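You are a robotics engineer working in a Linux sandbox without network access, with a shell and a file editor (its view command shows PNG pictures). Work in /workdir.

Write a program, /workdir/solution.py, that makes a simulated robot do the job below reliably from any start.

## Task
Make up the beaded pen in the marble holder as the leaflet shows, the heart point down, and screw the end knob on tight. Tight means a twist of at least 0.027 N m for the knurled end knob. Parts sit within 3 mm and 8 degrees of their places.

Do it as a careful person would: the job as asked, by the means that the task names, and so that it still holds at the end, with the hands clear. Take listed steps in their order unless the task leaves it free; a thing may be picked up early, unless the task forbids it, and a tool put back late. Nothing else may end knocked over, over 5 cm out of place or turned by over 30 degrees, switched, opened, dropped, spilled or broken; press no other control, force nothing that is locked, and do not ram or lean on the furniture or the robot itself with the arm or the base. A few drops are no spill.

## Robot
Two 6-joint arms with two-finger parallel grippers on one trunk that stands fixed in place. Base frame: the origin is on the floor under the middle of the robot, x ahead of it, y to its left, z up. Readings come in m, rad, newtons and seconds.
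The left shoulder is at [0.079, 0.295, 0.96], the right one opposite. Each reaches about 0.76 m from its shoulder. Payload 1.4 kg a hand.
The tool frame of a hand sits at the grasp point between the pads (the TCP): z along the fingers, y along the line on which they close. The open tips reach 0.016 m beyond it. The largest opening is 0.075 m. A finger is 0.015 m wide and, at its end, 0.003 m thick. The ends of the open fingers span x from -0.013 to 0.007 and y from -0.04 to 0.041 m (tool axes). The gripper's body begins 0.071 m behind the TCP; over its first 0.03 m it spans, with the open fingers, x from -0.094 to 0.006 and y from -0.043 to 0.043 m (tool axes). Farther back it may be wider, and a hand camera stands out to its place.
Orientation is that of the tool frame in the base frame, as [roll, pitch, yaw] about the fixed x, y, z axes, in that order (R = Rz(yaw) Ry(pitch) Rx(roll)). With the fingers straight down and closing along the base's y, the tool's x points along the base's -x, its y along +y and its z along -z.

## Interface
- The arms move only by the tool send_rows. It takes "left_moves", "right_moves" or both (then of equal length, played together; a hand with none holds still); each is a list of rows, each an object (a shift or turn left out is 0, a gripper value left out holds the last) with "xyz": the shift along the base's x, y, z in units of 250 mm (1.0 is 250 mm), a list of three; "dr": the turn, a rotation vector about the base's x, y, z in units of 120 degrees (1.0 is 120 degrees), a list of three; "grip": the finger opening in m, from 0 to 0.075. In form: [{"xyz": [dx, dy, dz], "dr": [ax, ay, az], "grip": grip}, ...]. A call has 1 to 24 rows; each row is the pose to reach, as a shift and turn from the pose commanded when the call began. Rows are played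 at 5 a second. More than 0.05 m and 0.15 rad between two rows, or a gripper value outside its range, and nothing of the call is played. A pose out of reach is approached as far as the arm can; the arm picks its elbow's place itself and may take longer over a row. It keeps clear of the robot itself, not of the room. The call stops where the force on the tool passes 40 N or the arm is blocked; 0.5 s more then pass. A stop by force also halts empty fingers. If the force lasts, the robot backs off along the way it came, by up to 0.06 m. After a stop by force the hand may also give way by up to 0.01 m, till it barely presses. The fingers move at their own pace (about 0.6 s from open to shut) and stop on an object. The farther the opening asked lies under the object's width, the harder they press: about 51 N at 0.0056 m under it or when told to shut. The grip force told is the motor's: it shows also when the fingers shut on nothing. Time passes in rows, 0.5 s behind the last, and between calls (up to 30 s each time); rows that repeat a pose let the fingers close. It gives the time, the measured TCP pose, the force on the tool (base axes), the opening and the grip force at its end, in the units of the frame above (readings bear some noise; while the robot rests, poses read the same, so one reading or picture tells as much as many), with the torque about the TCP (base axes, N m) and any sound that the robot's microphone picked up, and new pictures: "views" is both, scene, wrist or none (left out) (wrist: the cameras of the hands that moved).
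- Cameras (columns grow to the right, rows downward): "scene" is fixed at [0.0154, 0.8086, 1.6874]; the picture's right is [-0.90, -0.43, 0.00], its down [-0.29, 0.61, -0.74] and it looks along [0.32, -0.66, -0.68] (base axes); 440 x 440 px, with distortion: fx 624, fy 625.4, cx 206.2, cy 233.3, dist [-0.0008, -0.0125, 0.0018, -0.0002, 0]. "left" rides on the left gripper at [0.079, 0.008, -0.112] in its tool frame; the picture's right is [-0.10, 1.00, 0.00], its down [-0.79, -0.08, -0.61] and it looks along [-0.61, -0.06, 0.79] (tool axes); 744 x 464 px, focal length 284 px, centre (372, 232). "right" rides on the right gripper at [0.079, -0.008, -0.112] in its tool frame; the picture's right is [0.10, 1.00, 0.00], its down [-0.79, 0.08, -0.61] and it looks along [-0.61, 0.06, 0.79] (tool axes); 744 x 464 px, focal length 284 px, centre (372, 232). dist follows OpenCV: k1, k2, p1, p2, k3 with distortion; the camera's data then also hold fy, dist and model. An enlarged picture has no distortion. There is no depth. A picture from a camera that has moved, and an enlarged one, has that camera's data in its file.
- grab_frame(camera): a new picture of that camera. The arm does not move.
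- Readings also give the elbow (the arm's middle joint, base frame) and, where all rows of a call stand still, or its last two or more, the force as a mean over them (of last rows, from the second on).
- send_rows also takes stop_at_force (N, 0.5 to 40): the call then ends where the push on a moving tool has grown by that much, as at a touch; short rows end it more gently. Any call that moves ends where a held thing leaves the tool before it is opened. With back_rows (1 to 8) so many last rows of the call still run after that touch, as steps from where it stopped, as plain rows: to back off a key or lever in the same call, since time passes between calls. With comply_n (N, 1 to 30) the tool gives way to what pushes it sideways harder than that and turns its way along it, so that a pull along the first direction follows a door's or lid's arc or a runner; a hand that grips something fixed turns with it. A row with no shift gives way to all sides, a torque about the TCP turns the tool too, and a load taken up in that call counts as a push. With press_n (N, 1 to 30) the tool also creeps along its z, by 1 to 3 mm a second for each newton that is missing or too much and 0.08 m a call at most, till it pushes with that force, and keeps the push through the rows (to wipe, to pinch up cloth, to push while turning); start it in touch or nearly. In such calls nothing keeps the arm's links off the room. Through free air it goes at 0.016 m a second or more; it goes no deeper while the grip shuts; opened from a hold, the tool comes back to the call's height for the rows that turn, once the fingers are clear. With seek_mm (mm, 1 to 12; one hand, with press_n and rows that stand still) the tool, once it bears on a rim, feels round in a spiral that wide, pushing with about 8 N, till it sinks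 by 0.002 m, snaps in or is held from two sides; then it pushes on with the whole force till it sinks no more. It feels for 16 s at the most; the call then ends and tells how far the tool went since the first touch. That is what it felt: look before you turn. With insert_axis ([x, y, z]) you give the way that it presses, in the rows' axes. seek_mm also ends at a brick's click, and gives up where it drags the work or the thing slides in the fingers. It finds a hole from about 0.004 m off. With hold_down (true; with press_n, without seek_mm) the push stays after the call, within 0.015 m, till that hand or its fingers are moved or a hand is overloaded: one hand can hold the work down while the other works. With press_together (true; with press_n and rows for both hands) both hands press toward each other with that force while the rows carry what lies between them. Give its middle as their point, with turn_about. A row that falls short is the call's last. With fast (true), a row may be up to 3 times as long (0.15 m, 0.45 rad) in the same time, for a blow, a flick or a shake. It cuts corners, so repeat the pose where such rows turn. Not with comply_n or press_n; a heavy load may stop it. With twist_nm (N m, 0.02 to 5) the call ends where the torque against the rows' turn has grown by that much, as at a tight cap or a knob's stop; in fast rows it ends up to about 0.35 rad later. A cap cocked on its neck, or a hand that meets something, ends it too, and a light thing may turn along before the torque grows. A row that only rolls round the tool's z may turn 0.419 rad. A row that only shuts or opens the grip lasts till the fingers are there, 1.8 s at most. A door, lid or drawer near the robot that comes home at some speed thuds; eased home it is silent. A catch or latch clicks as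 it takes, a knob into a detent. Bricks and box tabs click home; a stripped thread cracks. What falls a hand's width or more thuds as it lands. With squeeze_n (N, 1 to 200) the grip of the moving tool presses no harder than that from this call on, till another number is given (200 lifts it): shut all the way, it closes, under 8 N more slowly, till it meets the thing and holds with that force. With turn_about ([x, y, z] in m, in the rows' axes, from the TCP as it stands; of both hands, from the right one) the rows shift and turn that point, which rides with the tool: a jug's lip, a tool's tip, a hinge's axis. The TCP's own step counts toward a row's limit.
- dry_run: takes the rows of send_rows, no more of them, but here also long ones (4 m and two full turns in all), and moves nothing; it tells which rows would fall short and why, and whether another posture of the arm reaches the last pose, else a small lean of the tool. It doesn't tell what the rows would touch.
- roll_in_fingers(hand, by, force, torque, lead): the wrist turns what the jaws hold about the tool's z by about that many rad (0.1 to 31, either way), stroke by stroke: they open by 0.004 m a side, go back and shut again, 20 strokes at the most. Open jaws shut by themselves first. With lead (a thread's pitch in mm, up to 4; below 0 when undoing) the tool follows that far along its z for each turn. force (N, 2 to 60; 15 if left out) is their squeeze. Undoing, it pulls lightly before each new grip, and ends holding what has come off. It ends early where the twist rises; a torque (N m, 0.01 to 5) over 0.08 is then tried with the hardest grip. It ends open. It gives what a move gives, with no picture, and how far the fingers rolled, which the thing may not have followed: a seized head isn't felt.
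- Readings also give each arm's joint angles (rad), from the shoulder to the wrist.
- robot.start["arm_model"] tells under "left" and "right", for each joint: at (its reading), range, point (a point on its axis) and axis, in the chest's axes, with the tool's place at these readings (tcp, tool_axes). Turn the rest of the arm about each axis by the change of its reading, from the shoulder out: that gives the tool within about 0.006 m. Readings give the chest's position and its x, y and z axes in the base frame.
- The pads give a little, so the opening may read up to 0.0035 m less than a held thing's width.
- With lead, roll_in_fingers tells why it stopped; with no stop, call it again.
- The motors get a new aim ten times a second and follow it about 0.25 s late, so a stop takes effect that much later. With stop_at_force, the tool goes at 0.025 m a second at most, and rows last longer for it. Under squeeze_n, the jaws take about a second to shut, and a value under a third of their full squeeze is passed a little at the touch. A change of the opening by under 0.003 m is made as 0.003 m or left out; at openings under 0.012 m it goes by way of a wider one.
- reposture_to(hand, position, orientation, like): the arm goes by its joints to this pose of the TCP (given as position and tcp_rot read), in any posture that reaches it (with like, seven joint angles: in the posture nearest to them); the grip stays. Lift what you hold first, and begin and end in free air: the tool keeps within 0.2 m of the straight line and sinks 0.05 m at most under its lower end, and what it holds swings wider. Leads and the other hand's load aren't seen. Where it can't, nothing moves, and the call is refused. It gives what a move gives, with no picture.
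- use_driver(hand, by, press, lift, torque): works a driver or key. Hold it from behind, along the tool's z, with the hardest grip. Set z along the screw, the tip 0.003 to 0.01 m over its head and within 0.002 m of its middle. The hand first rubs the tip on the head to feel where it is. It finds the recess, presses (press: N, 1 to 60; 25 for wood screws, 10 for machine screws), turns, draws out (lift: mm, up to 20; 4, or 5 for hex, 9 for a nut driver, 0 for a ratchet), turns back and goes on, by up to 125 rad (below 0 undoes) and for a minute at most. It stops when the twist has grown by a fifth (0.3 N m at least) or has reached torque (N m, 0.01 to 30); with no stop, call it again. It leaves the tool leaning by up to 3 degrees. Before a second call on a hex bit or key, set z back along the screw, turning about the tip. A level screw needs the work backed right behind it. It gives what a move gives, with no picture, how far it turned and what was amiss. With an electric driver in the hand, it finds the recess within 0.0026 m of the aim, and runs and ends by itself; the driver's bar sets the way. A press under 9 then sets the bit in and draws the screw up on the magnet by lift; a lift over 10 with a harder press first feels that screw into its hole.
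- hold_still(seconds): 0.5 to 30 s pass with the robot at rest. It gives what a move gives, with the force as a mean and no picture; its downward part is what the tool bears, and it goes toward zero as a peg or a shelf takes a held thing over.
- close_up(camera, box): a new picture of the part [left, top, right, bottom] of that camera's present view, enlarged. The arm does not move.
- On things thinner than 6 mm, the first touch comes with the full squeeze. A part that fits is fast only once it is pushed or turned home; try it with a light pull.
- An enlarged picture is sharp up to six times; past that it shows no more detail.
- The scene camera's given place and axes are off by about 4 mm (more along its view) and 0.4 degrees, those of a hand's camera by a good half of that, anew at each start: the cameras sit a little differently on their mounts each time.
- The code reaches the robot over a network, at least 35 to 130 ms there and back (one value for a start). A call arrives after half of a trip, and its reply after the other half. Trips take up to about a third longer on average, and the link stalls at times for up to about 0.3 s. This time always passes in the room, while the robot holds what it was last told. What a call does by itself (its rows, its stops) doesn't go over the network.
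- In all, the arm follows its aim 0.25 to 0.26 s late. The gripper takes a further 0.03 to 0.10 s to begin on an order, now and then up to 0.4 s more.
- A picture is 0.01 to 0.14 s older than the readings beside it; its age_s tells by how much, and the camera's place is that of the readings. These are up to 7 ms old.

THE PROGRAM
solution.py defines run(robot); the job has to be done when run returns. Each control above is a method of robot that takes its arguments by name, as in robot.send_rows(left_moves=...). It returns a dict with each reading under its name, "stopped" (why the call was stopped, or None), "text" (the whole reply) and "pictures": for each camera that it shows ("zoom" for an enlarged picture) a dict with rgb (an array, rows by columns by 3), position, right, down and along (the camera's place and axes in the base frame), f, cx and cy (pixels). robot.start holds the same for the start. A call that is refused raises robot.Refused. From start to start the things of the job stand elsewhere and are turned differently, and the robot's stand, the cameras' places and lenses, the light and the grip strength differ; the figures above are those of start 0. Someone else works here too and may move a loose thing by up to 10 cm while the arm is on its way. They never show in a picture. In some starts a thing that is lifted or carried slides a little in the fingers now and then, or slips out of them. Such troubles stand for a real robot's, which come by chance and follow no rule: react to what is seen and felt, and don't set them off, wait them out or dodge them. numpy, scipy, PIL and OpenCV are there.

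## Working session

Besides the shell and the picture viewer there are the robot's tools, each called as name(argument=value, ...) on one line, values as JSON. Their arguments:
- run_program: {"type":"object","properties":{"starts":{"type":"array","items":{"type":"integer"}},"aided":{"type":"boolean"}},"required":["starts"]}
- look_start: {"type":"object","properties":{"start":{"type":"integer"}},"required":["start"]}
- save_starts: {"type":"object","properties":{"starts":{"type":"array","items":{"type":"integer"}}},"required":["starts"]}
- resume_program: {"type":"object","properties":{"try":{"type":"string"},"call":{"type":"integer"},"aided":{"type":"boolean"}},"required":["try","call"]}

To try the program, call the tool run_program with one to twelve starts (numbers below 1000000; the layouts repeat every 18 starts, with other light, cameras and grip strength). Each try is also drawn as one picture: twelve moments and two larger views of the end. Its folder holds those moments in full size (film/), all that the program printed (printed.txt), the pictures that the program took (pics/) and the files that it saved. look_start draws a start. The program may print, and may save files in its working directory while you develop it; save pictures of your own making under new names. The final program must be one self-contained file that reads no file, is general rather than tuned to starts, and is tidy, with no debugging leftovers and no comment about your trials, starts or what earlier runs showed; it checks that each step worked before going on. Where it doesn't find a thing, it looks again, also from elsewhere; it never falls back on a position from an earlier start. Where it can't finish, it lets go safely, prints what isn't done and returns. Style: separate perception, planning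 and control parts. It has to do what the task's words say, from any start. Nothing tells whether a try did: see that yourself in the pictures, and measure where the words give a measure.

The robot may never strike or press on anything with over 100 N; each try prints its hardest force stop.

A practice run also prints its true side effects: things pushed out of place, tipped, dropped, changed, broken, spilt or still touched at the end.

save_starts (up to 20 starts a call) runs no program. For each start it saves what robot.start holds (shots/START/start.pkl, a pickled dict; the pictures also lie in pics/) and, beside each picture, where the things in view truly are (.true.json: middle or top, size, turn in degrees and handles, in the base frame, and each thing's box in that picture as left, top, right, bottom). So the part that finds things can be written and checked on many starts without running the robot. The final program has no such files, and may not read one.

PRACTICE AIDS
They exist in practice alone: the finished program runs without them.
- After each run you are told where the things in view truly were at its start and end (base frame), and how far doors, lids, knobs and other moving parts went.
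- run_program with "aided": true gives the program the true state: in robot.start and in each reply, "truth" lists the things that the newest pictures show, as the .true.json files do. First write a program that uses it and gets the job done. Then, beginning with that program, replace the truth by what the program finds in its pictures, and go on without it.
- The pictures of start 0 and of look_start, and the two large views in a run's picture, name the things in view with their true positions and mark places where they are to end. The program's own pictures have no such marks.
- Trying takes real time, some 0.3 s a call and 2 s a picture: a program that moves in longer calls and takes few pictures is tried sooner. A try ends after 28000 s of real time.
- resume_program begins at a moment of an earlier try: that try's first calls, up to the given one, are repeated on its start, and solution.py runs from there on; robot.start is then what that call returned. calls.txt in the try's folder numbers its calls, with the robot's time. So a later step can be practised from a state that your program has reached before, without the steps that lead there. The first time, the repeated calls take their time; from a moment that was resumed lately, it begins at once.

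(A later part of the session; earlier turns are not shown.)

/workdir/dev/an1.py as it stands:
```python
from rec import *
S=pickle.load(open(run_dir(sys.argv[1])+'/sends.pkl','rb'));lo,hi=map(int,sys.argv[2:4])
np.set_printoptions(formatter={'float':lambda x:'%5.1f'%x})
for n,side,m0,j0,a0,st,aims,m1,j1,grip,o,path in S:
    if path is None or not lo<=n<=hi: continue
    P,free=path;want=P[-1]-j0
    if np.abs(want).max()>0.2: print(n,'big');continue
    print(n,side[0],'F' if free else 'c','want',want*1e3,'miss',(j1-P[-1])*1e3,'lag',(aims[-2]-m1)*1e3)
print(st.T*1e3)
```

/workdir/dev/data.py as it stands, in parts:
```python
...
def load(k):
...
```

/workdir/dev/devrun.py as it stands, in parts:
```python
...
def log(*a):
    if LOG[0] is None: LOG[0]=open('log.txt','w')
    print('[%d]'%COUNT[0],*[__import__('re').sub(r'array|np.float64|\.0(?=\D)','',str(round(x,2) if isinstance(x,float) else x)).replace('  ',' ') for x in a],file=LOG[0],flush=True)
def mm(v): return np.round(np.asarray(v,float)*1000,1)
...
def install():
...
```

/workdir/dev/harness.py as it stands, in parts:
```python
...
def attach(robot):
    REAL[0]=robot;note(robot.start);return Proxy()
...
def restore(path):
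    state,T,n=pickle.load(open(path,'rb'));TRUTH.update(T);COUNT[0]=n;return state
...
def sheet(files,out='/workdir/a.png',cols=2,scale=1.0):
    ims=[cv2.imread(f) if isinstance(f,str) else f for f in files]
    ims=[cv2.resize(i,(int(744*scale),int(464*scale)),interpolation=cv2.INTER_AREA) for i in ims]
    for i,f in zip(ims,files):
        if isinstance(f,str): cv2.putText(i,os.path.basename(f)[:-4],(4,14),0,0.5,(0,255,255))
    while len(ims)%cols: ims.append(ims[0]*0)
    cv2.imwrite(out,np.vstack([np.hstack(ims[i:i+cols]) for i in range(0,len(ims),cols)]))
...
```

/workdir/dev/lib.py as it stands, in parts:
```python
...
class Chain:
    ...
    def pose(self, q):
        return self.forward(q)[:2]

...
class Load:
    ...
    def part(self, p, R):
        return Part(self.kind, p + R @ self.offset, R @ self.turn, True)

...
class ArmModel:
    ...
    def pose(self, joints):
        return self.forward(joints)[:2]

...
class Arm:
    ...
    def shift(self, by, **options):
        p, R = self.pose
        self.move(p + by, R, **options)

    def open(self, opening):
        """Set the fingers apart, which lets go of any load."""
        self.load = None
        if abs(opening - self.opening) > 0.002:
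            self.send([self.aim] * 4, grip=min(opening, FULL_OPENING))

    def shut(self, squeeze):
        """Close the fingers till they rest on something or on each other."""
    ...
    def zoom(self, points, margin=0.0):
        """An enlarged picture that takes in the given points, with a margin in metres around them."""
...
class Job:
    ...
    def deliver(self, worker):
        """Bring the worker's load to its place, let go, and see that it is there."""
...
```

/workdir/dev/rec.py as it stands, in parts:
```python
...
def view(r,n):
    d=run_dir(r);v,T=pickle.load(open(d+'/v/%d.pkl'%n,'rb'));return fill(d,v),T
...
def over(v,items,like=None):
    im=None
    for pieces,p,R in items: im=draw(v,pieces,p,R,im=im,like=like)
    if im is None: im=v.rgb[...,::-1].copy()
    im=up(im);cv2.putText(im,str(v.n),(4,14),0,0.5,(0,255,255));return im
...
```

```bash
cd /workdir; cat > dev/lg.sh <<'E'
#!/bin/bash
# lg.sh RUNDIR [from] [to]  short log
awk -v a=${2:-0} -v b=${3:-99999} -F'[][]' '{n=$2+0; if(n>=a&&n<=b) print}' /workdir/runs/$1/log.txt | grep -v "^\[[0-9]*\]  \+\(pen\|socket\|load\)" | cut -c1-${W:-170}
E
chmod +x dev/lg.sh; dev/lg.sh 029_start1; dev/lg.sh 029_start2
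```

```text
[40] calib 0.26
[40] scene table 735.0 holder [516. 102. 779.] pen False walls 1 blocks 9 [('pen', 484, 278, 757), ('pen', 632, 168, 757), ('pur', 562, -78, 747), ('gre', 414, 164, 747),
[50] identify [48, 50] end knob [592. 58. 742.] -> end knob [595.1 59.3 740.6] ax[0. 0.] yaw0 T-off [-0.9 3.3 -7.4] yaw 157 tilt 0 [1, 0.98]
[50] ---- step 0 real 96s cpu 28s
[54] identify [52, 54] pen barrel [484. 278. 757.] -> pen barrel [488.8 249.2 754.9] axlying -78/0 yaw-78 T-off [-0.2 3.2 -6.1] yaw 102 tilt 90 [0.76, 0.83]
[54] PICK pen barrel l yaw -78 tilt-24 lean 0 hold 65 w11.5 o24 gz-3.1 c0.50
[59]  relocate [52, 54, 59] [-1.7 0.3 1.7] pen barrel [487.1 249.4 756.6] axlying -78/0 yaw98 T-off [-1.9 3.4 -4.4] yaw 102 tilt 90 [0.75, 0.71, 0.66]
[66]  shut 25 10.9 at [482.7 275.2 766.9]
[67] picked opening 10.9
[67] ---- step 0 real 112s cpu 30s
[72]  watcher dist 300.5 elev 29.6 az diff 92.3 worker yaw -43.7
[74]  => across, along [ 2.9 29.6]
[78]  => across, along [ 0.6 11.3]
[81]  => across, along [ 0.6 -27.5]
[86] ---- step 1 real 136s cpu 34s
[92] identify [90, 92] purple bead [562. -78. 747.] -> purple bead [566.5 -79. 743.9] ax[0. 0.] yaw0 T-off [ 0.5 3. -3.1] yaw -27 tilt 0 [1, 1]
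[92] PICK purple bead r yaw  0 tilt 40 lean 0 hold 40 w16 o28 gz12.7 c0.26
[97]  relocate [90, 92, 97] [ 0.9 -0.9 -1.6] purple bead [567.4 -80. 742.3] ax[-0. 0.] yaw0 T-off [ 1.4 2. -4.7] yaw -27 tilt 0 [1, 1, 0.98]
[106]  shut 1 13.7 at [560.7 -80.6 752.6]
[107] picked opening 13.7
[107] ---- step 1 real 156s cpu 35s
[110]  watcher dist 283.8 elev 7.4 az diff -115.5 worker yaw 40.0
[112]  => across, along [ 1.8 31.1]
[112]  landing miss 3.6 wrist [-15.4  7.5]
[115]  => across, along [1.3 8.6]
[115]  landing miss 0.6 wrist [1.9 2.1]
[116]  trimmed, left [ 0.1 -4. ] others [ 0.8 -0. -1.2 2.3 7.9 -0.1]
[118]  => across, along [1.8 7.1]
[118]  landing miss 1.4 wrist [ 1.7 -7.4]
[119]  trimmed, left [ 2.5 -0.6] others [-0.5 -0.8 6.2 -0.7 -6.8 0.2]
[121]  => across, along [0.3 5.1]
[121]  landing miss 0.8 wrist [-3.4 -1.1]
[122]  trimmed, left [-3.1 -3.3] others [ 1. -0.6 -7.2 -0.3 2.2 -0.1]
[124]  => across, along [ 1.8 10.7]
[124]  landing miss 0.8 wrist [ 2.8 -3.3]
[125]  trimmed, left [-5.3 -1.7] others [ 0.3 0.1 2.5 8.1 -1.6 0.2]
[127]  => across, along [1. 8.6]
[127]  landing miss 1.8 wrist [-7.9 -2.7]
[128]  trimmed, left [0.7 2.1] others [-1.8 -0.3 2.7 -8.6 -4.8 -0.3]
[130]  => across, along [0.6 8.8]
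[130]  landing miss 0.4 wrist [-1.7 0.4]
[131]  dip 13.8 went 14.4 [-1.2 27. -0.8 -0.3 -2.1 0. ]
[133]  => across, along [ 0.3 -8.5]
[138]  height purple bead 16.4 expected 16.0 [0.94, 0.94]
[139] ---- step 2 real 206s cpu 40s
[145] identify [143, 145] end knob [376. -6. 742.] -> gold spacer [377.  -4.3 741.6] ax[0. 0.] yaw0 T-off [ 1.  3.7 -2.4] yaw 122 tilt 0 [0.77, 0.99]
[145] PICK gold spacer l yaw -45 tilt 25 lean 0 hold 25 w14 o26 gz14.7 c0.15
[153]  relocate [143, 145, 153] [-2.9 -1.1 -0.4] gold spacer [374.1 -5.4 741.2] ax[0. 0.] yaw0 T-off [-1.9 2.6 -2.8] yaw 122 tilt 0 [0.78, 0.99, 0.92]
[160]  shut 5 0.0 at [373.8 -4.6 757.6]
[160] SETBACK the fingers have not got the gold spacer properly
[195] scene table 735.0 holder [516. 100. 779.] pen True walls 1 blocks 9 [('gre', 416, 166, 742), ('hea', 390, 268, 747), ('hea', 446, -236, 757), ('end', 592, 58, 742),
[200] ---- step 2 real 272s cpu 50s
[207] identify [203, 207] end knob [592. 58. 742.] -> end knob [596.1 59.7 740.3] ax[0. 0.] yaw0 T-off [ 0.1 3.7 -7.7] yaw 157 tilt 0 [0.98, 1]
[214] identify [211, 214] end knob [378. -8. 742.] -> gold spacer [379.2 -7.2 742. ] ax[0. 0.] yaw0 T-off [ 2.2 3.8 -2. ] yaw 118 tilt 0 [0.77, 0.93]
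[214] PICK gold spacer l yaw -44 tilt 25 lean 0 hold 24 w14 o26 gz14.7 c0.15
[221]  relocate [211, 214, 221] [-3.4 -1.8 -2.2] gold spacer [375.8 -9. 739.8] ax[0. 0.] yaw0 T-off [-1.2 2. -4.2] yaw 118 tilt 0 [0.79, 0.95, 0.97]
[230]  shut 5 12.5 at [372.9 -5.7 753.9]
[231] picked opening 12.5
[231] ---- step 2 real 309s cpu 55s
[235]  watcher dist 289.0 elev 2.0 az diff 65.1 worker yaw -24.8
[237]  => across, along [ 3.1 28.9]
[237]  landing miss 1.1 wrist [4.4 0.4]
[240]  => across, along [ 1.4 14.2]
[240]  landing miss 1.0 wrist [-1.7 4.9]
[241]  trimmed, left [0.3 2.1] others [ 1.4 -0.8 3.6 -1.5 4.6 -3.1]
[243]  => across, along [ 0.8 13.4]
[243]  landing miss 0.6 wrist [-2.4 1.1]
[244]  trimmed, left [ 2.6 -2.5] others [-0.7 0.1 0. -5.  3.6 -0.4]
[246]  => across, along [ 2.1 13.4]
[246]  landing miss 0.9 wrist [ 2.3 -3.8]
[247]  trimmed, left [-0.7 1.6] others [-0.7 -0.3 -0.4 3.1 -5.3 -1.8]
[249]  => across, along [ 1.3 13.6]
[249]  landing miss 0.1 wrist [-0.3 0.5]
[250]  dip 18.6 went 14.8 [ 1.9 33.2 -3.  3.8 1.2 1.6]
[252]  => across, along [ 0.2 -1.8]
[253]  dip 3.0 went 0.5 [-1.8 0.4 1.7 -4.7 -1. -1.4]
[255]  => across, along [ 0.1 -2.1]
[256]  dip -12.1 went -9.4 [ 0.8 -20.8  0.5  1.7 -0.2  1.3]
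[258]  => across, along [0.6 7.4]
[258]  landing miss 0.3 wrist [-1.1 -0.3]
[261]  => across, along [ 2.5 11.4]
[261]  landing miss 1.2 wrist [4.5 1.8]
[262]  trimmed, left [-7.2 -3.3] others [ 3.1 1.6 -2.3 11.2 3.3 1. ]
[264]  => across, along [ 1.3 10.9]
[264]  landing miss 1.8 wrist [-4.7 7.4]
[265]  trimmed, left [-2.2 -2.4] others [ 0.5 0. -0.5 -2.5 9.7 -0.7]
[267]  => across, along [ 0.9 11.3]
[267]  landing miss 0.5 wrist [-1.9 -0.9]
[268]  dip 16.3 went 15.4 [ 0. 29.2 5.1 -5.1 0.4 -1.3]
[270]  => across, along [ 0.6 -4.2]
[275]  height gold spacer 27.1 expected 27.0 [0.88, 0.7]
[276] ---- step 3 real 370s cpu 62s
[283] identify [281, 283] heart bead [390. 268. 747.] -> heart bead [390.4 270. 743.5] ax[0. 0.] yaw49 T-off [-0.6 4. -6.5] yaw -131 tilt 0 [0.92, 0.87]
[283] PICK heart bead l yaw 49 tilt 25 lean 0 hold 25 w11 o23 gz10 c0.16
[287]  relocate [281, 283, 287] [0.1 0.2 1.5] heart bead [390.5 270.1 745. ] ax[ 0. -0.] yaw49 T-off [-0.5 4.1 -5. ] yaw -131 tilt 0 [0.91, 0.87, 0.94]
[293]  shut 1 11.1 at [392.7 268.4 756.3]
[294] picked opening 10.8
[294] ---- step 3 real 397s cpu 68s
[298]  watcher dist 289.0 elev 2.0 az diff 60.9 worker yaw -19.9
[300] SETBACK the heart bead does not show between the fingers
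[332] scene table 735.0 holder [518. 100. 779.] pen True walls 1 blocks 9 [('gre', 414, 164, 747), ('hea', 580, 110, 757), ('hea', 448, -236, 757), ('end', 592, 58, 742),
[338] ---- step 3 real 482s cpu 76s
[338] ---- step 3 real 482s cpu 76s
[342]  watcher dist 308.9 elev 7.9 az diff 90.8 worker yaw -19.7
[344] SETBACK the heart bead does not show between the fingers
[347] PUT DOWN None
[358] END real 516s cpu 78s
[40] calib 0.27
[40] scene table 731.0 holder [592. 72. 775.] pen False walls 1 blocks 9 [('pen', 546, 260, 753), ('pen', 488, -282, 753), ('pur', 432, -112, 743), ('gre', 512, 44, 738),
[51] identify [49, 51] green bead [512. 44. 738.] -> green bead [512.8 41.8 739.3] ax[0. 0.] yaw0 T-off [-8.2 -3.2 -7.7] yaw -62 tilt 0 [1, 1]
[59] identify [56, 59] end knob [518. -6. 738.] -> gold spacer [518.1 -6.2 736.5] ax[0. 0.] yaw0 T-off [-10.9 -1.2 -7.5] yaw 156 tilt 0 [0.88, 0.98]
[59] ---- step 0 real 108s cpu 29s
[66] identify [63, 66] pen barrel [546. 260. 753.] -> pen barrel [560.6 233.2 751.7] axlying -60/0 yaw-60 T-off [-10.4  0.2 -9.3] yaw 120 tilt 90 [0.67, 0.92]
[66] PICK pen barrel l yaw -60 tilt-24 lean 29 hold 65 w10 o22 gz-1.6 c0.50
[71]  relocate [63, 66, 71] [-1.4 -1.4 -0.4] pen barrel [559.3 231.8 751.3] axlying -60/0 yaw121 T-off [-11.7 -1.2 -9.7] yaw 120 tilt 90 [0.64, 0.93, 0.52]
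[80]  shut 25 9.9 at [541. 252.6 759.8]
[81] picked opening 9.9
[81] ---- step 0 real 129s cpu 31s
[85]  watcher dist 352.8 elev 34.3 az diff 82.2 worker yaw -21.4
[87]  => across, along [ 5. 34.7]
[91]  => across, along [ 2.8 10.5]
[94]  => across, along [0.5 9.8]
[97]  => across, along [ 0.3 -25. ]
[102] ---- step 1 real 154s cpu 34s
[109] identify [107, 109] purple bead [ 432. -112. 743.] -> purple bead [ 432.9 -111.1 742.8] ax[0. 0.] yaw0 T-off [-10.1 -1.1 -4.2] yaw -104 tilt 0 [1, 1]
[109] PICK purple bead l yaw -45 tilt 35 lean 0 hold 35 w16 o28 gz12.7 c0.15
[115]  relocate [107, 109, 115] [-0.8 -1.4 -0.8] purple bead [ 432.1 -112.4 742. ] ax[-0. 0.] yaw0 T-off [-10.9 -2.4 -5. ] yaw -104 tilt 0 [1, 1, 1]
[124]  shut 1 15.0 at [ 427. -107.3 752.2]
[125] picked opening 15.0
[125] ---- step 1 real 175s cpu 37s
[126] SETBACK the purple bead has slipped out of the fingers
[161] scene table 731.0 holder [592. 72. 775.] pen True walls 1 blocks 9 [('gre', 510, 44, 743), ('hea', 424, 56, 748), ('hea', 488, -274, 753), ('end', 478, 110, 738), (
[168] ---- step 1 real 222s cpu 45s
[168] SETBACK the purple bead is not to be seen
[200] scene table 731.0 holder [592. 72. 775.] pen True walls 1 blocks 9 [('gre', 512, 44, 738), ('hea', 426, 58, 748), ('hea', 488, -294, 753), ('end', 478, 110, 738), (
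[205] ---- step 1 real 265s cpu 52s
[205] SETBACK the purple bead is not to be seen
[207] END real 268s cpu 52s
```

```bash
cd /workdir; dev/lg.sh 029_start4
```

```text
[40] calib 0.19
[40] scene table 742.0 holder [414. 160. 786.] pen False walls 2 blocks 10 [('pen', 568, 152, 764), ('pen', 452, -326, 764), ('pur', 466, -16, 749), ('gre', 510, 6, 749),
[44] ---- step 0 real 91s cpu 26s
[49] identify [46, 49] pen barrel [568. 152. 764.] -> pen barrel [565.5 120.9 763.6] axlying -98/0 yaw-98 T-off [5.5 0.9 2.6] yaw 82 tilt 90 [0.76, 0.82]
[49] PICK pen barrel l yaw -98 tilt-24 lean 29 hold 65 w10 o22 gz-1.6 c1.00
[54]  relocate [46, 49, 54] [-1.7 0.8 -0.5] pen barrel [563.8 121.8 763.1] axlying -98/0 yaw-108 T-off [3.8 1.8 2.1] yaw 82 tilt 90 [0.72, 0.74, 0.67]
[63]  shut 25 9.5 at [562.8 149.1 772.8]
[64] picked opening 9.5
[64] ---- step 0 real 109s cpu 28s
[69]  watcher dist 264.0 elev 13.6 az diff 99.0 worker yaw 30.9
[71]  => across, along [ 4.6 32.2]
[75]  => across, along [0.4 9.9]
[78]  => across, along [ 0.6 -27.3]
[83] ---- step 1 real 134s cpu 31s
[89] identify [87, 89] purple bead [466. -16. 749.] -> purple bead [466.4 -15.8 747.5] ax[0. 0.] yaw0 T-off [5.4 2.2 0.5] yaw -145 tilt 0 [1, 0.98]
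[89] PICK purple bead l yaw -45 tilt 25 lean 0 hold 25 w16 o28 gz12.7 c0.12
[97]  relocate [87, 89, 97] [ 1.1 -0.8 1. ] purple bead [467.5 -16.6 748.5] ax[-0. 0.] yaw0 T-off [6.5 1.4 1.5] yaw -145 tilt 0 [1, 0.99, 1]
[103]  shut 1 14.5 at [468.6 -15.7 763.1]
[104] picked opening 14.5
[104] ---- step 1 real 156s cpu 34s
[108]  watcher dist 299.7 elev 2.3 az diff 94.8 worker yaw -24.6
[110]  => across, along [ 1.6 26.7]
[110]  landing miss 3.5 wrist [-13.5  3.3]
[113]  => across, along [ 1.9 10.1]
[113]  landing miss 1.6 wrist [-1.4 8.2]
[114]  trimmed, left [-1.7 3.3] others [-2.1 -0.9 1.  0.8 6.7 -2. ]
[116]  => across, along [0.5 9.8]
[116]  landing miss 0.8 wrist [-3.3 0.5]
[117]  trimmed, left [-3.1 4.6] others [-0.3 0.3 -0.5 -0.1 -4.1 -1.1]
[119]  => across, along [0.8 9.9]
[119]  landing miss 0.7 wrist [-2.4 2. ]
[120]  trimmed, left [-1.7 0.8] others [ 0.1 -0.2 -0.1 -0.7 1.2 1. ]
[122]  => across, along [ 1. 10.1]
[122]  landing miss 0.4 wrist [-1.5 1.1]
[123]  dip 15.1 went 16.6 [ 0.5 47.6 -1.6 0.5 0.2 0.2]
[125]  => across, along [ 0.4 -6.9]
[130]  height purple bead 16.1 expected 16.0 [0.94, 0.77]
[131] ---- step 2 real 192s cpu 38s
[139] identify [136, 139] end knob [558.  4. 744.] -> end knob [558.9  4.6 748.1] ax[0. 0.] yaw0 T-off [7.9 1.6 0.1] yaw -42 tilt 0 [0.99, 1]
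[146] identify [144, 146] end knob [ 464. -120. 754.] -> gold spacer [ 463. -119.9 753.4] ax[0. 0.] yaw0 T-off [ 6.  2.1 -0.6] yaw 150 tilt 0 [0.94, 0.77]
[146] PICK gold spacer l yaw -74 tilt 34 lean 0 hold 34 w14 o26 gz15.4 c0.31
[157]  relocate [144, 146, 157] None None [0.94, 0.83, 0]
[157] SETBACK the gold spacer is not where it lay
[190] scene table 742.0 holder [414. 160. 786.] pen True walls 2 blocks 9 [('gre', 510, 6, 749), ('hea', 390, -188, 754), ('hea', 450, -340, 764), ('end', 556, 6, 744), (
[195] ---- step 2 real 266s cpu 51s
[200] identify [198, 200] end knob [556.  6. 744.] -> end knob [558.3  2.6 746.4] ax[0. 0.] yaw0 T-off [ 7.3 -0.4 -1.6] yaw -42 tilt 0 [0.93, 0.99]
[208] identify [205, 208] end knob [ 502. -136. 749.] -> gold spacer [ 498.1 -134.3 753.7] ax[0. 0.] yaw0 T-off [ 6.1 1.7 -0.3] yaw 154 tilt 0 [1, 0.8]
[208] PICK gold spacer r yaw 14 tilt 40 lean 0 hold 40 w14 o26 gz15.4 c0.28
[213]  relocate [205, 208, 213] [-0.1 0.3 -0.8] gold spacer [ 498. -134.  752.9] ax[-0. -0.] yaw0 T-off [ 6.  2. -1.1] yaw 154 tilt 0 [1, 0.81, 0.97]
[217]  shut 5 12.4 at [ 492.2 -136.  767.9]
[218] picked opening 12.4
[218] ---- step 2 real 292s cpu 56s
[221]  watcher dist 354.0 elev 11.4 az diff -94.0 worker yaw 54.6
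[223]  => across, along [ 3.2 31.7]
[223]  landing miss 2.2 wrist [ 9.7 -0.2]
[226]  => across, along [0.5 9.4]
[226]  landing miss 0.5 wrist [-2. -1.6]
[227]  dip 14.4 went 14.4 [ 1.1 26.8 1.1 -1.8 -0.7 -0.5]
[229]  => across, along [ 0.7 -5.9]
[234]  height gold spacer 27.3 expected 27.0 [0.74, 0.95]
[235] ---- step 3 real 314s cpu 58s
[241] identify [239, 241] heart bead [ 390. -188. 754.] -> heart bead [ 392.5 -184.4 751.1] ax[0. 0.] yaw37 T-off [6.5 2.6 1.1] yaw 38 tilt 0 [1, 0.91]
[241] PICK heart bead r yaw 37 tilt 40 lean 0 hold 40 w11 o23 gz10 c0.37
[247]  relocate [239, 241, 247] [ 0.3 -0.3 -1.5] heart bead [ 392.8 -184.7 749.6] ax[0. 0.] yaw37 T-off [ 6.8 2.3 -0.4] yaw 38 tilt 0 [1, 0.9, 0.81]
[252]  shut 1 10.3 at [ 388.8 -187.8 759.1]
[253] picked opening 10.3
[253] ---- step 3 real 336s cpu 64s
[256]  watcher dist 329.5 elev 17.9 az diff -83.3 worker yaw 50.4
[258]  => across, along [ 2.5 35.9]
[258]  landing miss 3.0 wrist [-10.3 10.2]
[261]  => across, along [2.1 5.4]
[261]  landing miss 2.4 wrist [-10.9  1.2]
[262]  trimmed, left [ 3.2 -2.8] others [ -0.1 -1.2 10.1 -13.6  5.7  1.6]
[264]  => across, along [2.1 3.8]
[264]  landing miss 2.3 wrist [-7.5 -8.1]
[267]  => across, along [ 2.2 10.2]
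[267]  landing miss 2.4 wrist [-4.1 12.3]
[268]  trimmed, left [6. 1.6] others [ -0.3 -0.5  6.4 -10.6 12.5 -1.5]
[270]  => across, along [0.7 9.3]
[270]  landing miss 0.3 wrist [0.8 1.2]
[271]  dip 14.3 went 13.1 [ 0.2 26.2 -3.7 1.4 0.8 -0.3]
[273]  => across, along [ 0.2 -5.1]
[278]  height heart bead 42.1 expected 41.0 [0.59, 0.95]
[279] ---- step 4 real 382s cpu 69s
[286] identify [283, 286] end knob [ 572. -202. 744.] -> gold spacer [ 572.4 -201.8 742.2] ax[0. 0.] yaw0 T-off [ 6.4 2.2 -1.8] yaw 33 tilt 0 [0.77, 0.99]
[286] PICK gold spacer r yaw -44 tilt 40 lean 0 hold 40 w14 o26 gz15.4 c0.41
[292]  relocate [283, 286, 292] [-0.3 -0.4 0.5] gold spacer [ 572.1 -202.2 742.7] ax[-0. 0.] yaw0 T-off [ 6.1 1.8 -1.3] yaw 33 tilt 0 [0.77, 0.98, 1]
[301]  shut 5 0.0 at [ 569.6 -198.7 760.4]
[301] SETBACK the fingers have not got the gold spacer properly
[340] scene table 742.0 holder [414. 160. 786.] pen True walls 2 blocks 9 [('gre', 510, 6, 749), ('hea', 450, -340, 764), ('hea', 450, -308, 764), ('end', 556, 4, 744), (
[345] ---- step 4 real 455s cpu 81s
[349] identify [347, 349] end knob [556.  4. 744.] -> end knob [558.6  4.6 747.3] ax[0. 0.] yaw0 T-off [ 7.6 1.6 -0.7] yaw -42 tilt 0 [1, 0.99]
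[356] identify [353, 356] end knob [ 572. -202. 744.] -> gold spacer [ 571.7 -201.9 742.1] ax[0. 0.] yaw0 T-off [ 5.7 2.1 -1.9] yaw 33 tilt 0 [0.92, 0.81]
[356] PICK gold spacer r yaw -30 tilt 40 lean 0 hold 40 w14 o26 gz15.4 c0.37
[362]  relocate [353, 356, 362] [-0. -0.2 1.1] gold spacer [ 571.7 -202.1 743.2] ax[-0. 0.] yaw0 T-off [ 5.7 1.9 -0.8] yaw 33 tilt 0 [0.91, 0.81, 0.95]
[367]  shut 5 0.8 at [ 566.1 -198.3 757.8]
[367] SETBACK the fingers have not got the gold spacer properly
[372] END real 488s cpu 85s
```

```bash
cd /workdir; sed -n 118,130p runs/029_start2/calls.txt | cut -c1-250; ls runs/029_start2 runs/029_start2/film; python3 dev/an1.py 29 120 127 2>&1 | tail -3; cd dev; python3 - <<'E'
import pickle,numpy as np
np.set_printoptions(precision=3,suppress=True,linewidth=200)
S=pickle.load(open('/workdir/runs/029_start2/sends.pkl','rb'))
for s in S:
    if 120<=s[0]<=127: print(s[0],s[1],len(s[6]),s[9],s[10])
E
```

```text
118 308.3 s send_rows
119 310.6 s send_rows
120 313.2 s send_rows
121 315.4 s send_rows
122 317.7 s send_rows
123 320.7 s send_rows
124 321.7 s send_rows
125 324.7 s send_rows
126 327.5 s send_rows
127 329.1 s send_rows
128 334.6 s send_rows
129 336.2 s send_rows
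130 338.0 s send_rows
runs/029_start2:
c
calls.txt
cp102.pkl
cp125.pkl
cp168.pkl
cp205.pkl
cp59.pkl
cp81.pkl
film
film.png
log.txt
pics
printed.txt
sends.pkl
solution.py
v

runs/029_start2/film:
00_0s.png
01_28s.png
02_52s.png
03_82s.png
04_128s.png
05_159s.png
06_199s.png
07_242s.png
08_306s.png
09_386s.png
10_457s.png
11_537s.png
126 big
[[  1.2   4.4  -2.2  -1.6  -0.5  -2.4]
 [  4.3  14.6   6.7   3.9   8.7   5.3]]
120 left 10 None {}
121 left 8 None {}
122 left 8 None {}
123 left 7 0.0 {'squeeze_n': 1}
124 left 2 None {}
125 left 12 None {}
127 left 4 0.01 {}
```

View /workdir/runs/029_start2/film.png

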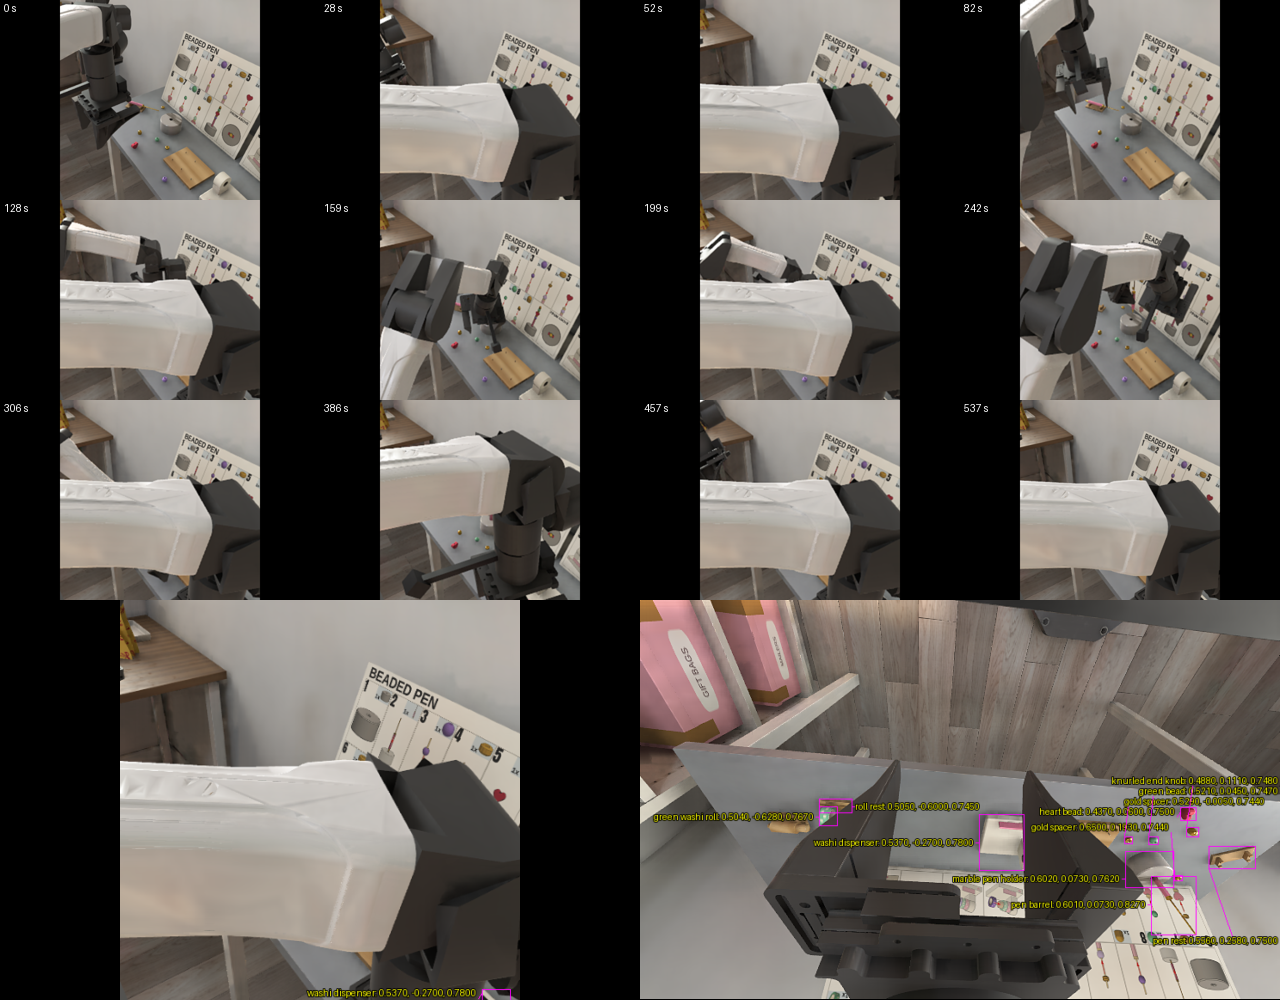

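```bash
cd /workdir; cat > /tmp/v.py <<'E'
import sys;sys.path.insert(0,'/workdir/dev')
from rec import *
import rec
def rd(r): return '/workdir/runs/'+r
rec.run_dir=rd
ims=[]
for r,n in [('029_start0',157),('029_start0',111),('029_start1',287),('029_start0',278),('029_start0',281),('029_start1',299),('029_start1',300),('029_start0',90),('029_start0',91)]:
    ims.append(over(view(r,n)[0],[]))
sheet(ims,scale=0.66,cols=3)
E
python3 /tmp/v.py; sed -i "s|^def run_dir(r): .*|def run_dir(r): return '/workdir/runs/%03d_start%s'%(int(r.split('.')[0]),r.split('.')[1]) if '.' in str(r) else glob.glob('/workdir/runs/%03d_*'%int(r))[0]|" dev/rec.py
```

```text
(no output)
```

View /workdir/a.png

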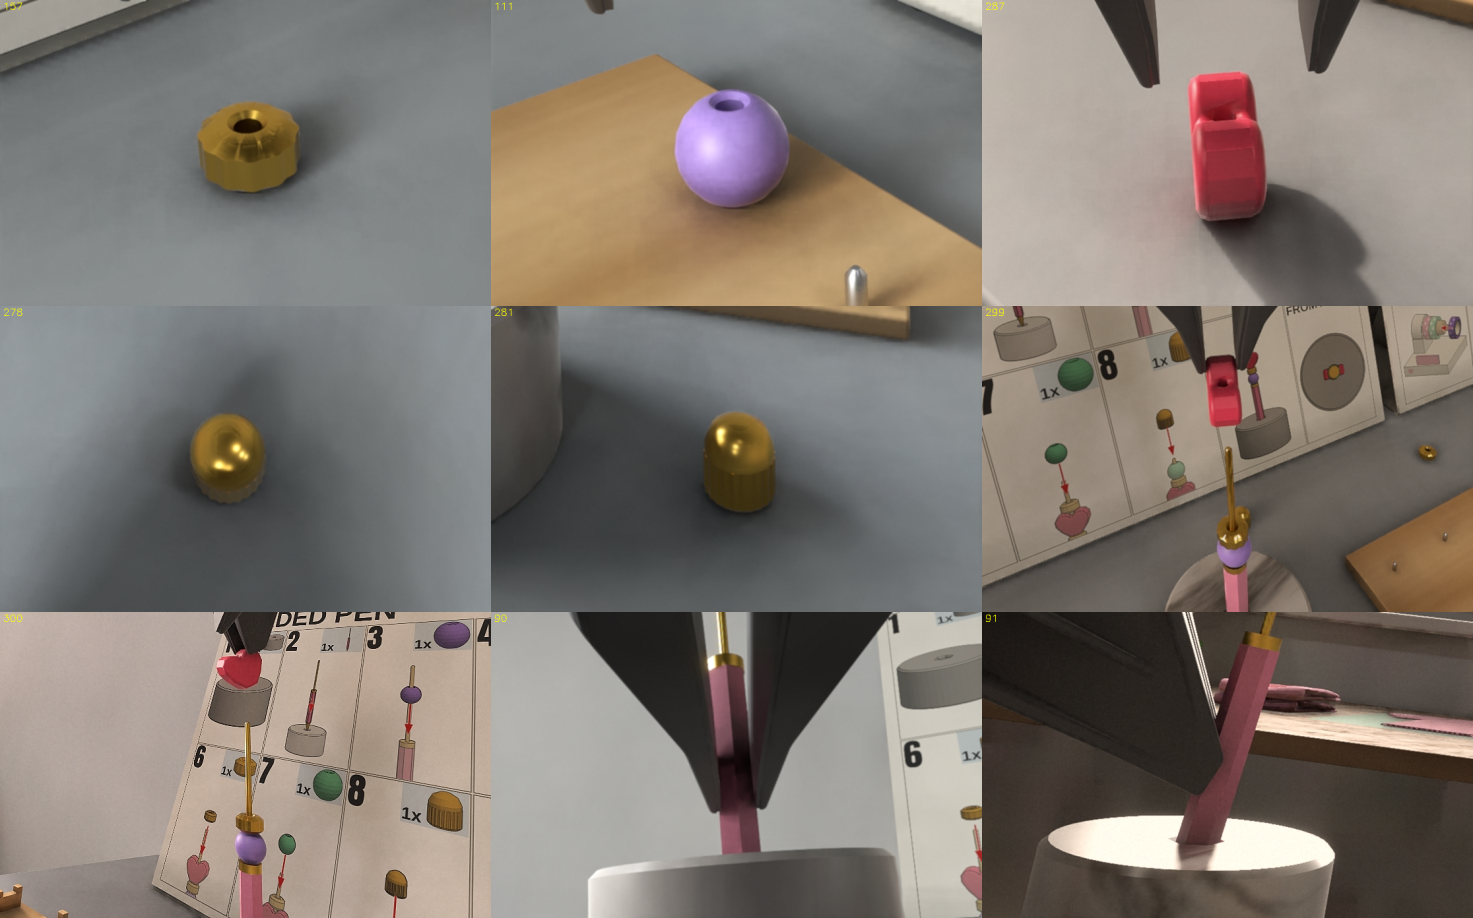

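```bash
cd /workdir; cat > solution.py <<'E'
import sys
sys.path.insert(0,'/workdir/dev')
from devrun import *
def run(robot):
    install();r=attach(robot)
    j=restore('/workdir/runs/029_start2/cp125.pkl');a=[a for a in j.crew.arms if a.load][0]
    def snap(tag):
        v=a.zoom(a.load.part(*a.pose).p,0.02);log(tag,'open',mm(a.opening),mm(a.pose[0]),TRUTH['purple bead'][0]['centre'],TRUTH['purple bead'][0]['tilt'])
    snap('start')
    a.shut(5);snap('firm')
    p0=a.pose[0]
    try:
        for k in range(6):
            a.shift(np.array([0.01,0.02,0.02]));snap('moved')
    except Setback: pass
E

```

```text
(no output)
```

resume_program(try="029_start2", call=125, aided=true)

```text
start 2: the program ran to its end; ended at 344 s after 16 calls; force stops 0; side effects: bp purple is still touched; picture: runs/030_start2/film.png
truly, at the start (base frame, m): marble pen holder middle [0.602, 0.073, 0.762], turned 9.0 degrees; pen barrel middle [0.571, 0.233, 0.761], turned 120.0 degrees; purple bead middle [0.443, -0.11, 0.747], turned -104.0 degrees; gold spacer middle [0.65, 0.193, 0.744], turned -88.0 degrees; heart bead middle [0.437, 0.06, 0.75], turned 12.0 degrees; gold spacer middle [0.529, -0.005, 0.744], turned 156.0 degrees; green bead middle [0.521, 0.045, 0.747], turned -62.0 degrees; knurled end knob middle [0.488, 0.111, 0.748], turned 98.0 degrees; pen rest middle [0.556, 0.258, 0.75], turned -60.0 degrees; bead board middle [0.535, -0.11, 0.748], turned -90.0 degrees; washi dispenser middle [0.537, -0.27, 0.78], turned -90.0 degrees; leaflet middle [0.754, 0.04, 0.883], turned -90.0 degrees
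truly, at the end (base frame, m): marble pen holder middle [0.602, 0.073, 0.762], turned 9.0 degrees; pen barrel middle [0.601, 0.073, 0.827], turned -51.0 degrees; purple bead middle [0.496, 0.012, 0.905], turned -114.0 degrees; gold spacer middle [0.65, 0.193, 0.744], turned -88.0 degrees; heart bead middle [0.437, 0.06, 0.75], turned 12.0 degrees; gold spacer middle [0.529, -0.005, 0.744], turned 156.0 degrees; green bead middle [0.521, 0.045, 0.747], turned -62.0 degrees; knurled end knob middle [0.488, 0.111, 0.748], turned 98.0 degrees; bead board middle [0.535, -0.11, 0.748], turned -90.0 degrees; leaflet middle [0.754, 0.04, 0.883], turned -90.0 degrees; pen rest middle [0.556, 0.258, 0.75], turned -60.0 degrees; washi dispenser middle [0.537, -0.27, 0.78], turned -90.0 degrees; roll rest middle [0.505, -0.6, 0.745], turned -90.0 degrees; green washi roll middle [0.504, -0.628, 0.767], turned 0.0 degrees
```

```bash
cd /workdir; cat runs/030*/log.txt; ls runs/030*/v; S=0.5 C=3 python3 dev/rec.py 30 $(ls runs/030*/v | grep png | sed 's/.png//' | head -6)
```

```text
[126] start open 15.0 [ 425.8 -106.8 789. ] [0.442, -0.109, 0.785] 4
[128]  shut 5 12.2 at [ 426.2 -107.3 790.3]
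[129] firm open 12.2 [ 426.2 -107.3 790.3] [0.441, -0.108, 0.786] 7
[131] moved open 11.9 [437.3 -87.7 809.3] [0.45, -0.089, 0.805] 5
[133] moved open 11.9 [448.6 -68.7 830.5] [0.461, -0.07, 0.827] 5
[135] moved open 11.9 [457.8 -48.3 850.6] [0.47, -0.05, 0.847] 5
[137] moved open 11.9 [466.2 -26.6 868.6] [0.478, -0.028, 0.865] 6
[139] moved open 11.9 [475.3 -6.3 887.5] [0.486, -0.008, 0.884] 6
[141] moved open 11.9 [485.3 13.6 907.6] [0.496, 0.012, 0.905] 6
126.pkl
126.png
129.pkl
129.png
131.pkl
131.png
133.pkl
133.png
135.pkl
135.png
137.pkl
137.png
139.pkl
139.png
141.pkl
141.png
```

View /workdir/a.png

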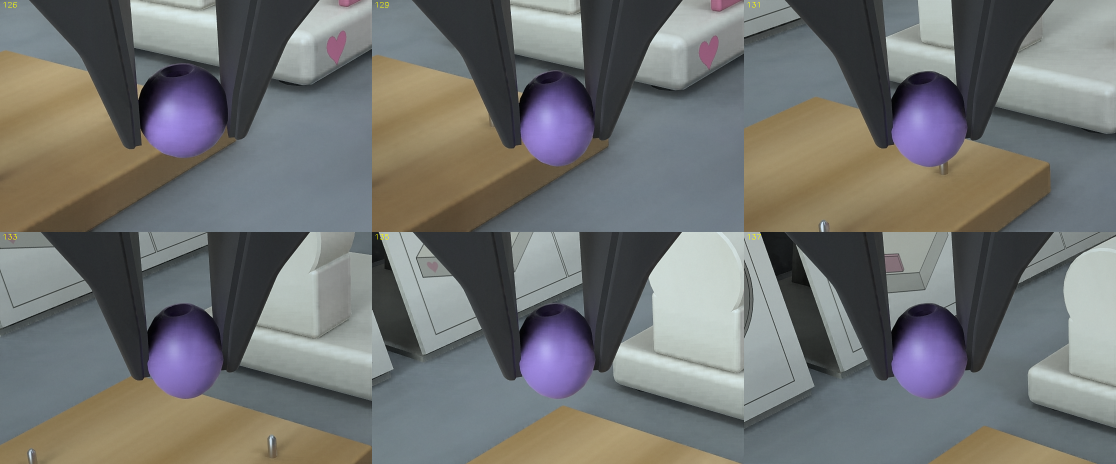

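```bash
cd /workdir; cat > solution.py <<'E'
import sys
sys.path.insert(0,'/workdir/dev')
from devrun import *
def run(robot):
    install();r=attach(robot)
    j=restore('/workdir/runs/029_start2/cp125.pkl');a=[a for a in j.crew.arms if a.load][0]
    a.shut(3)
    log([(k,v) for k,v in r.hold_still(seconds=0.5).items() if 'grip' in k])
    # deliberately off by a growing amount: how wide does the bore's mouth catch?
    f=Arm.landing
    Arm.landing=lambda s,p,t:f(s,p,t+np.array([0.0018,0,0]))
    try: j.deliver(a)
    except Setback: pass
E

```

```text
(no output)
```

resume_program(try="029_start2", call=125, aided=true)

```text
start 2: the program ran to its end; ended at 440 s after 69 calls; force stops 0; side effects: none; picture: runs/031_start2/film.png
truly, at the start (base frame, m): marble pen holder middle [0.602, 0.073, 0.762], turned 9.0 degrees; pen barrel middle [0.571, 0.233, 0.761], turned 120.0 degrees; purple bead middle [0.443, -0.11, 0.747], turned -104.0 degrees; gold spacer middle [0.65, 0.193, 0.744], turned -88.0 degrees; heart bead middle [0.437, 0.06, 0.75], turned 12.0 degrees; gold spacer middle [0.529, -0.005, 0.744], turned 156.0 degrees; green bead middle [0.521, 0.045, 0.747], turned -62.0 degrees; knurled end knob middle [0.488, 0.111, 0.748], turned 98.0 degrees; pen rest middle [0.556, 0.258, 0.75], turned -60.0 degrees; bead board middle [0.535, -0.11, 0.748], turned -90.0 degrees; washi dispenser middle [0.537, -0.27, 0.78], turned -90.0 degrees; leaflet middle [0.754, 0.04, 0.883], turned -90.0 degrees
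truly, at the end (base frame, m): marble pen holder middle [0.602, 0.073, 0.762], turned 9.0 degrees; pen barrel middle [0.601, 0.074, 0.827], turned -51.0 degrees; purple bead middle [0.6, 0.075, 0.843], turned -92.0 degrees; gold spacer middle [0.65, 0.193, 0.744], turned -88.0 degrees; gold spacer middle [0.529, -0.005, 0.744], turned 156.0 degrees; green bead middle [0.521, 0.045, 0.747], turned -62.0 degrees; leaflet middle [0.754, 0.04, 0.883], turned -90.0 degrees; bead board middle [0.535, -0.11, 0.748], turned -90.0 degrees; pen rest middle [0.556, 0.258, 0.75], turned -60.0 degrees; washi dispenser middle [0.537, -0.27, 0.78], turned -90.0 degrees; leaflet middle [0.753, -0.4, 0.883], turned -90.0 degrees
```

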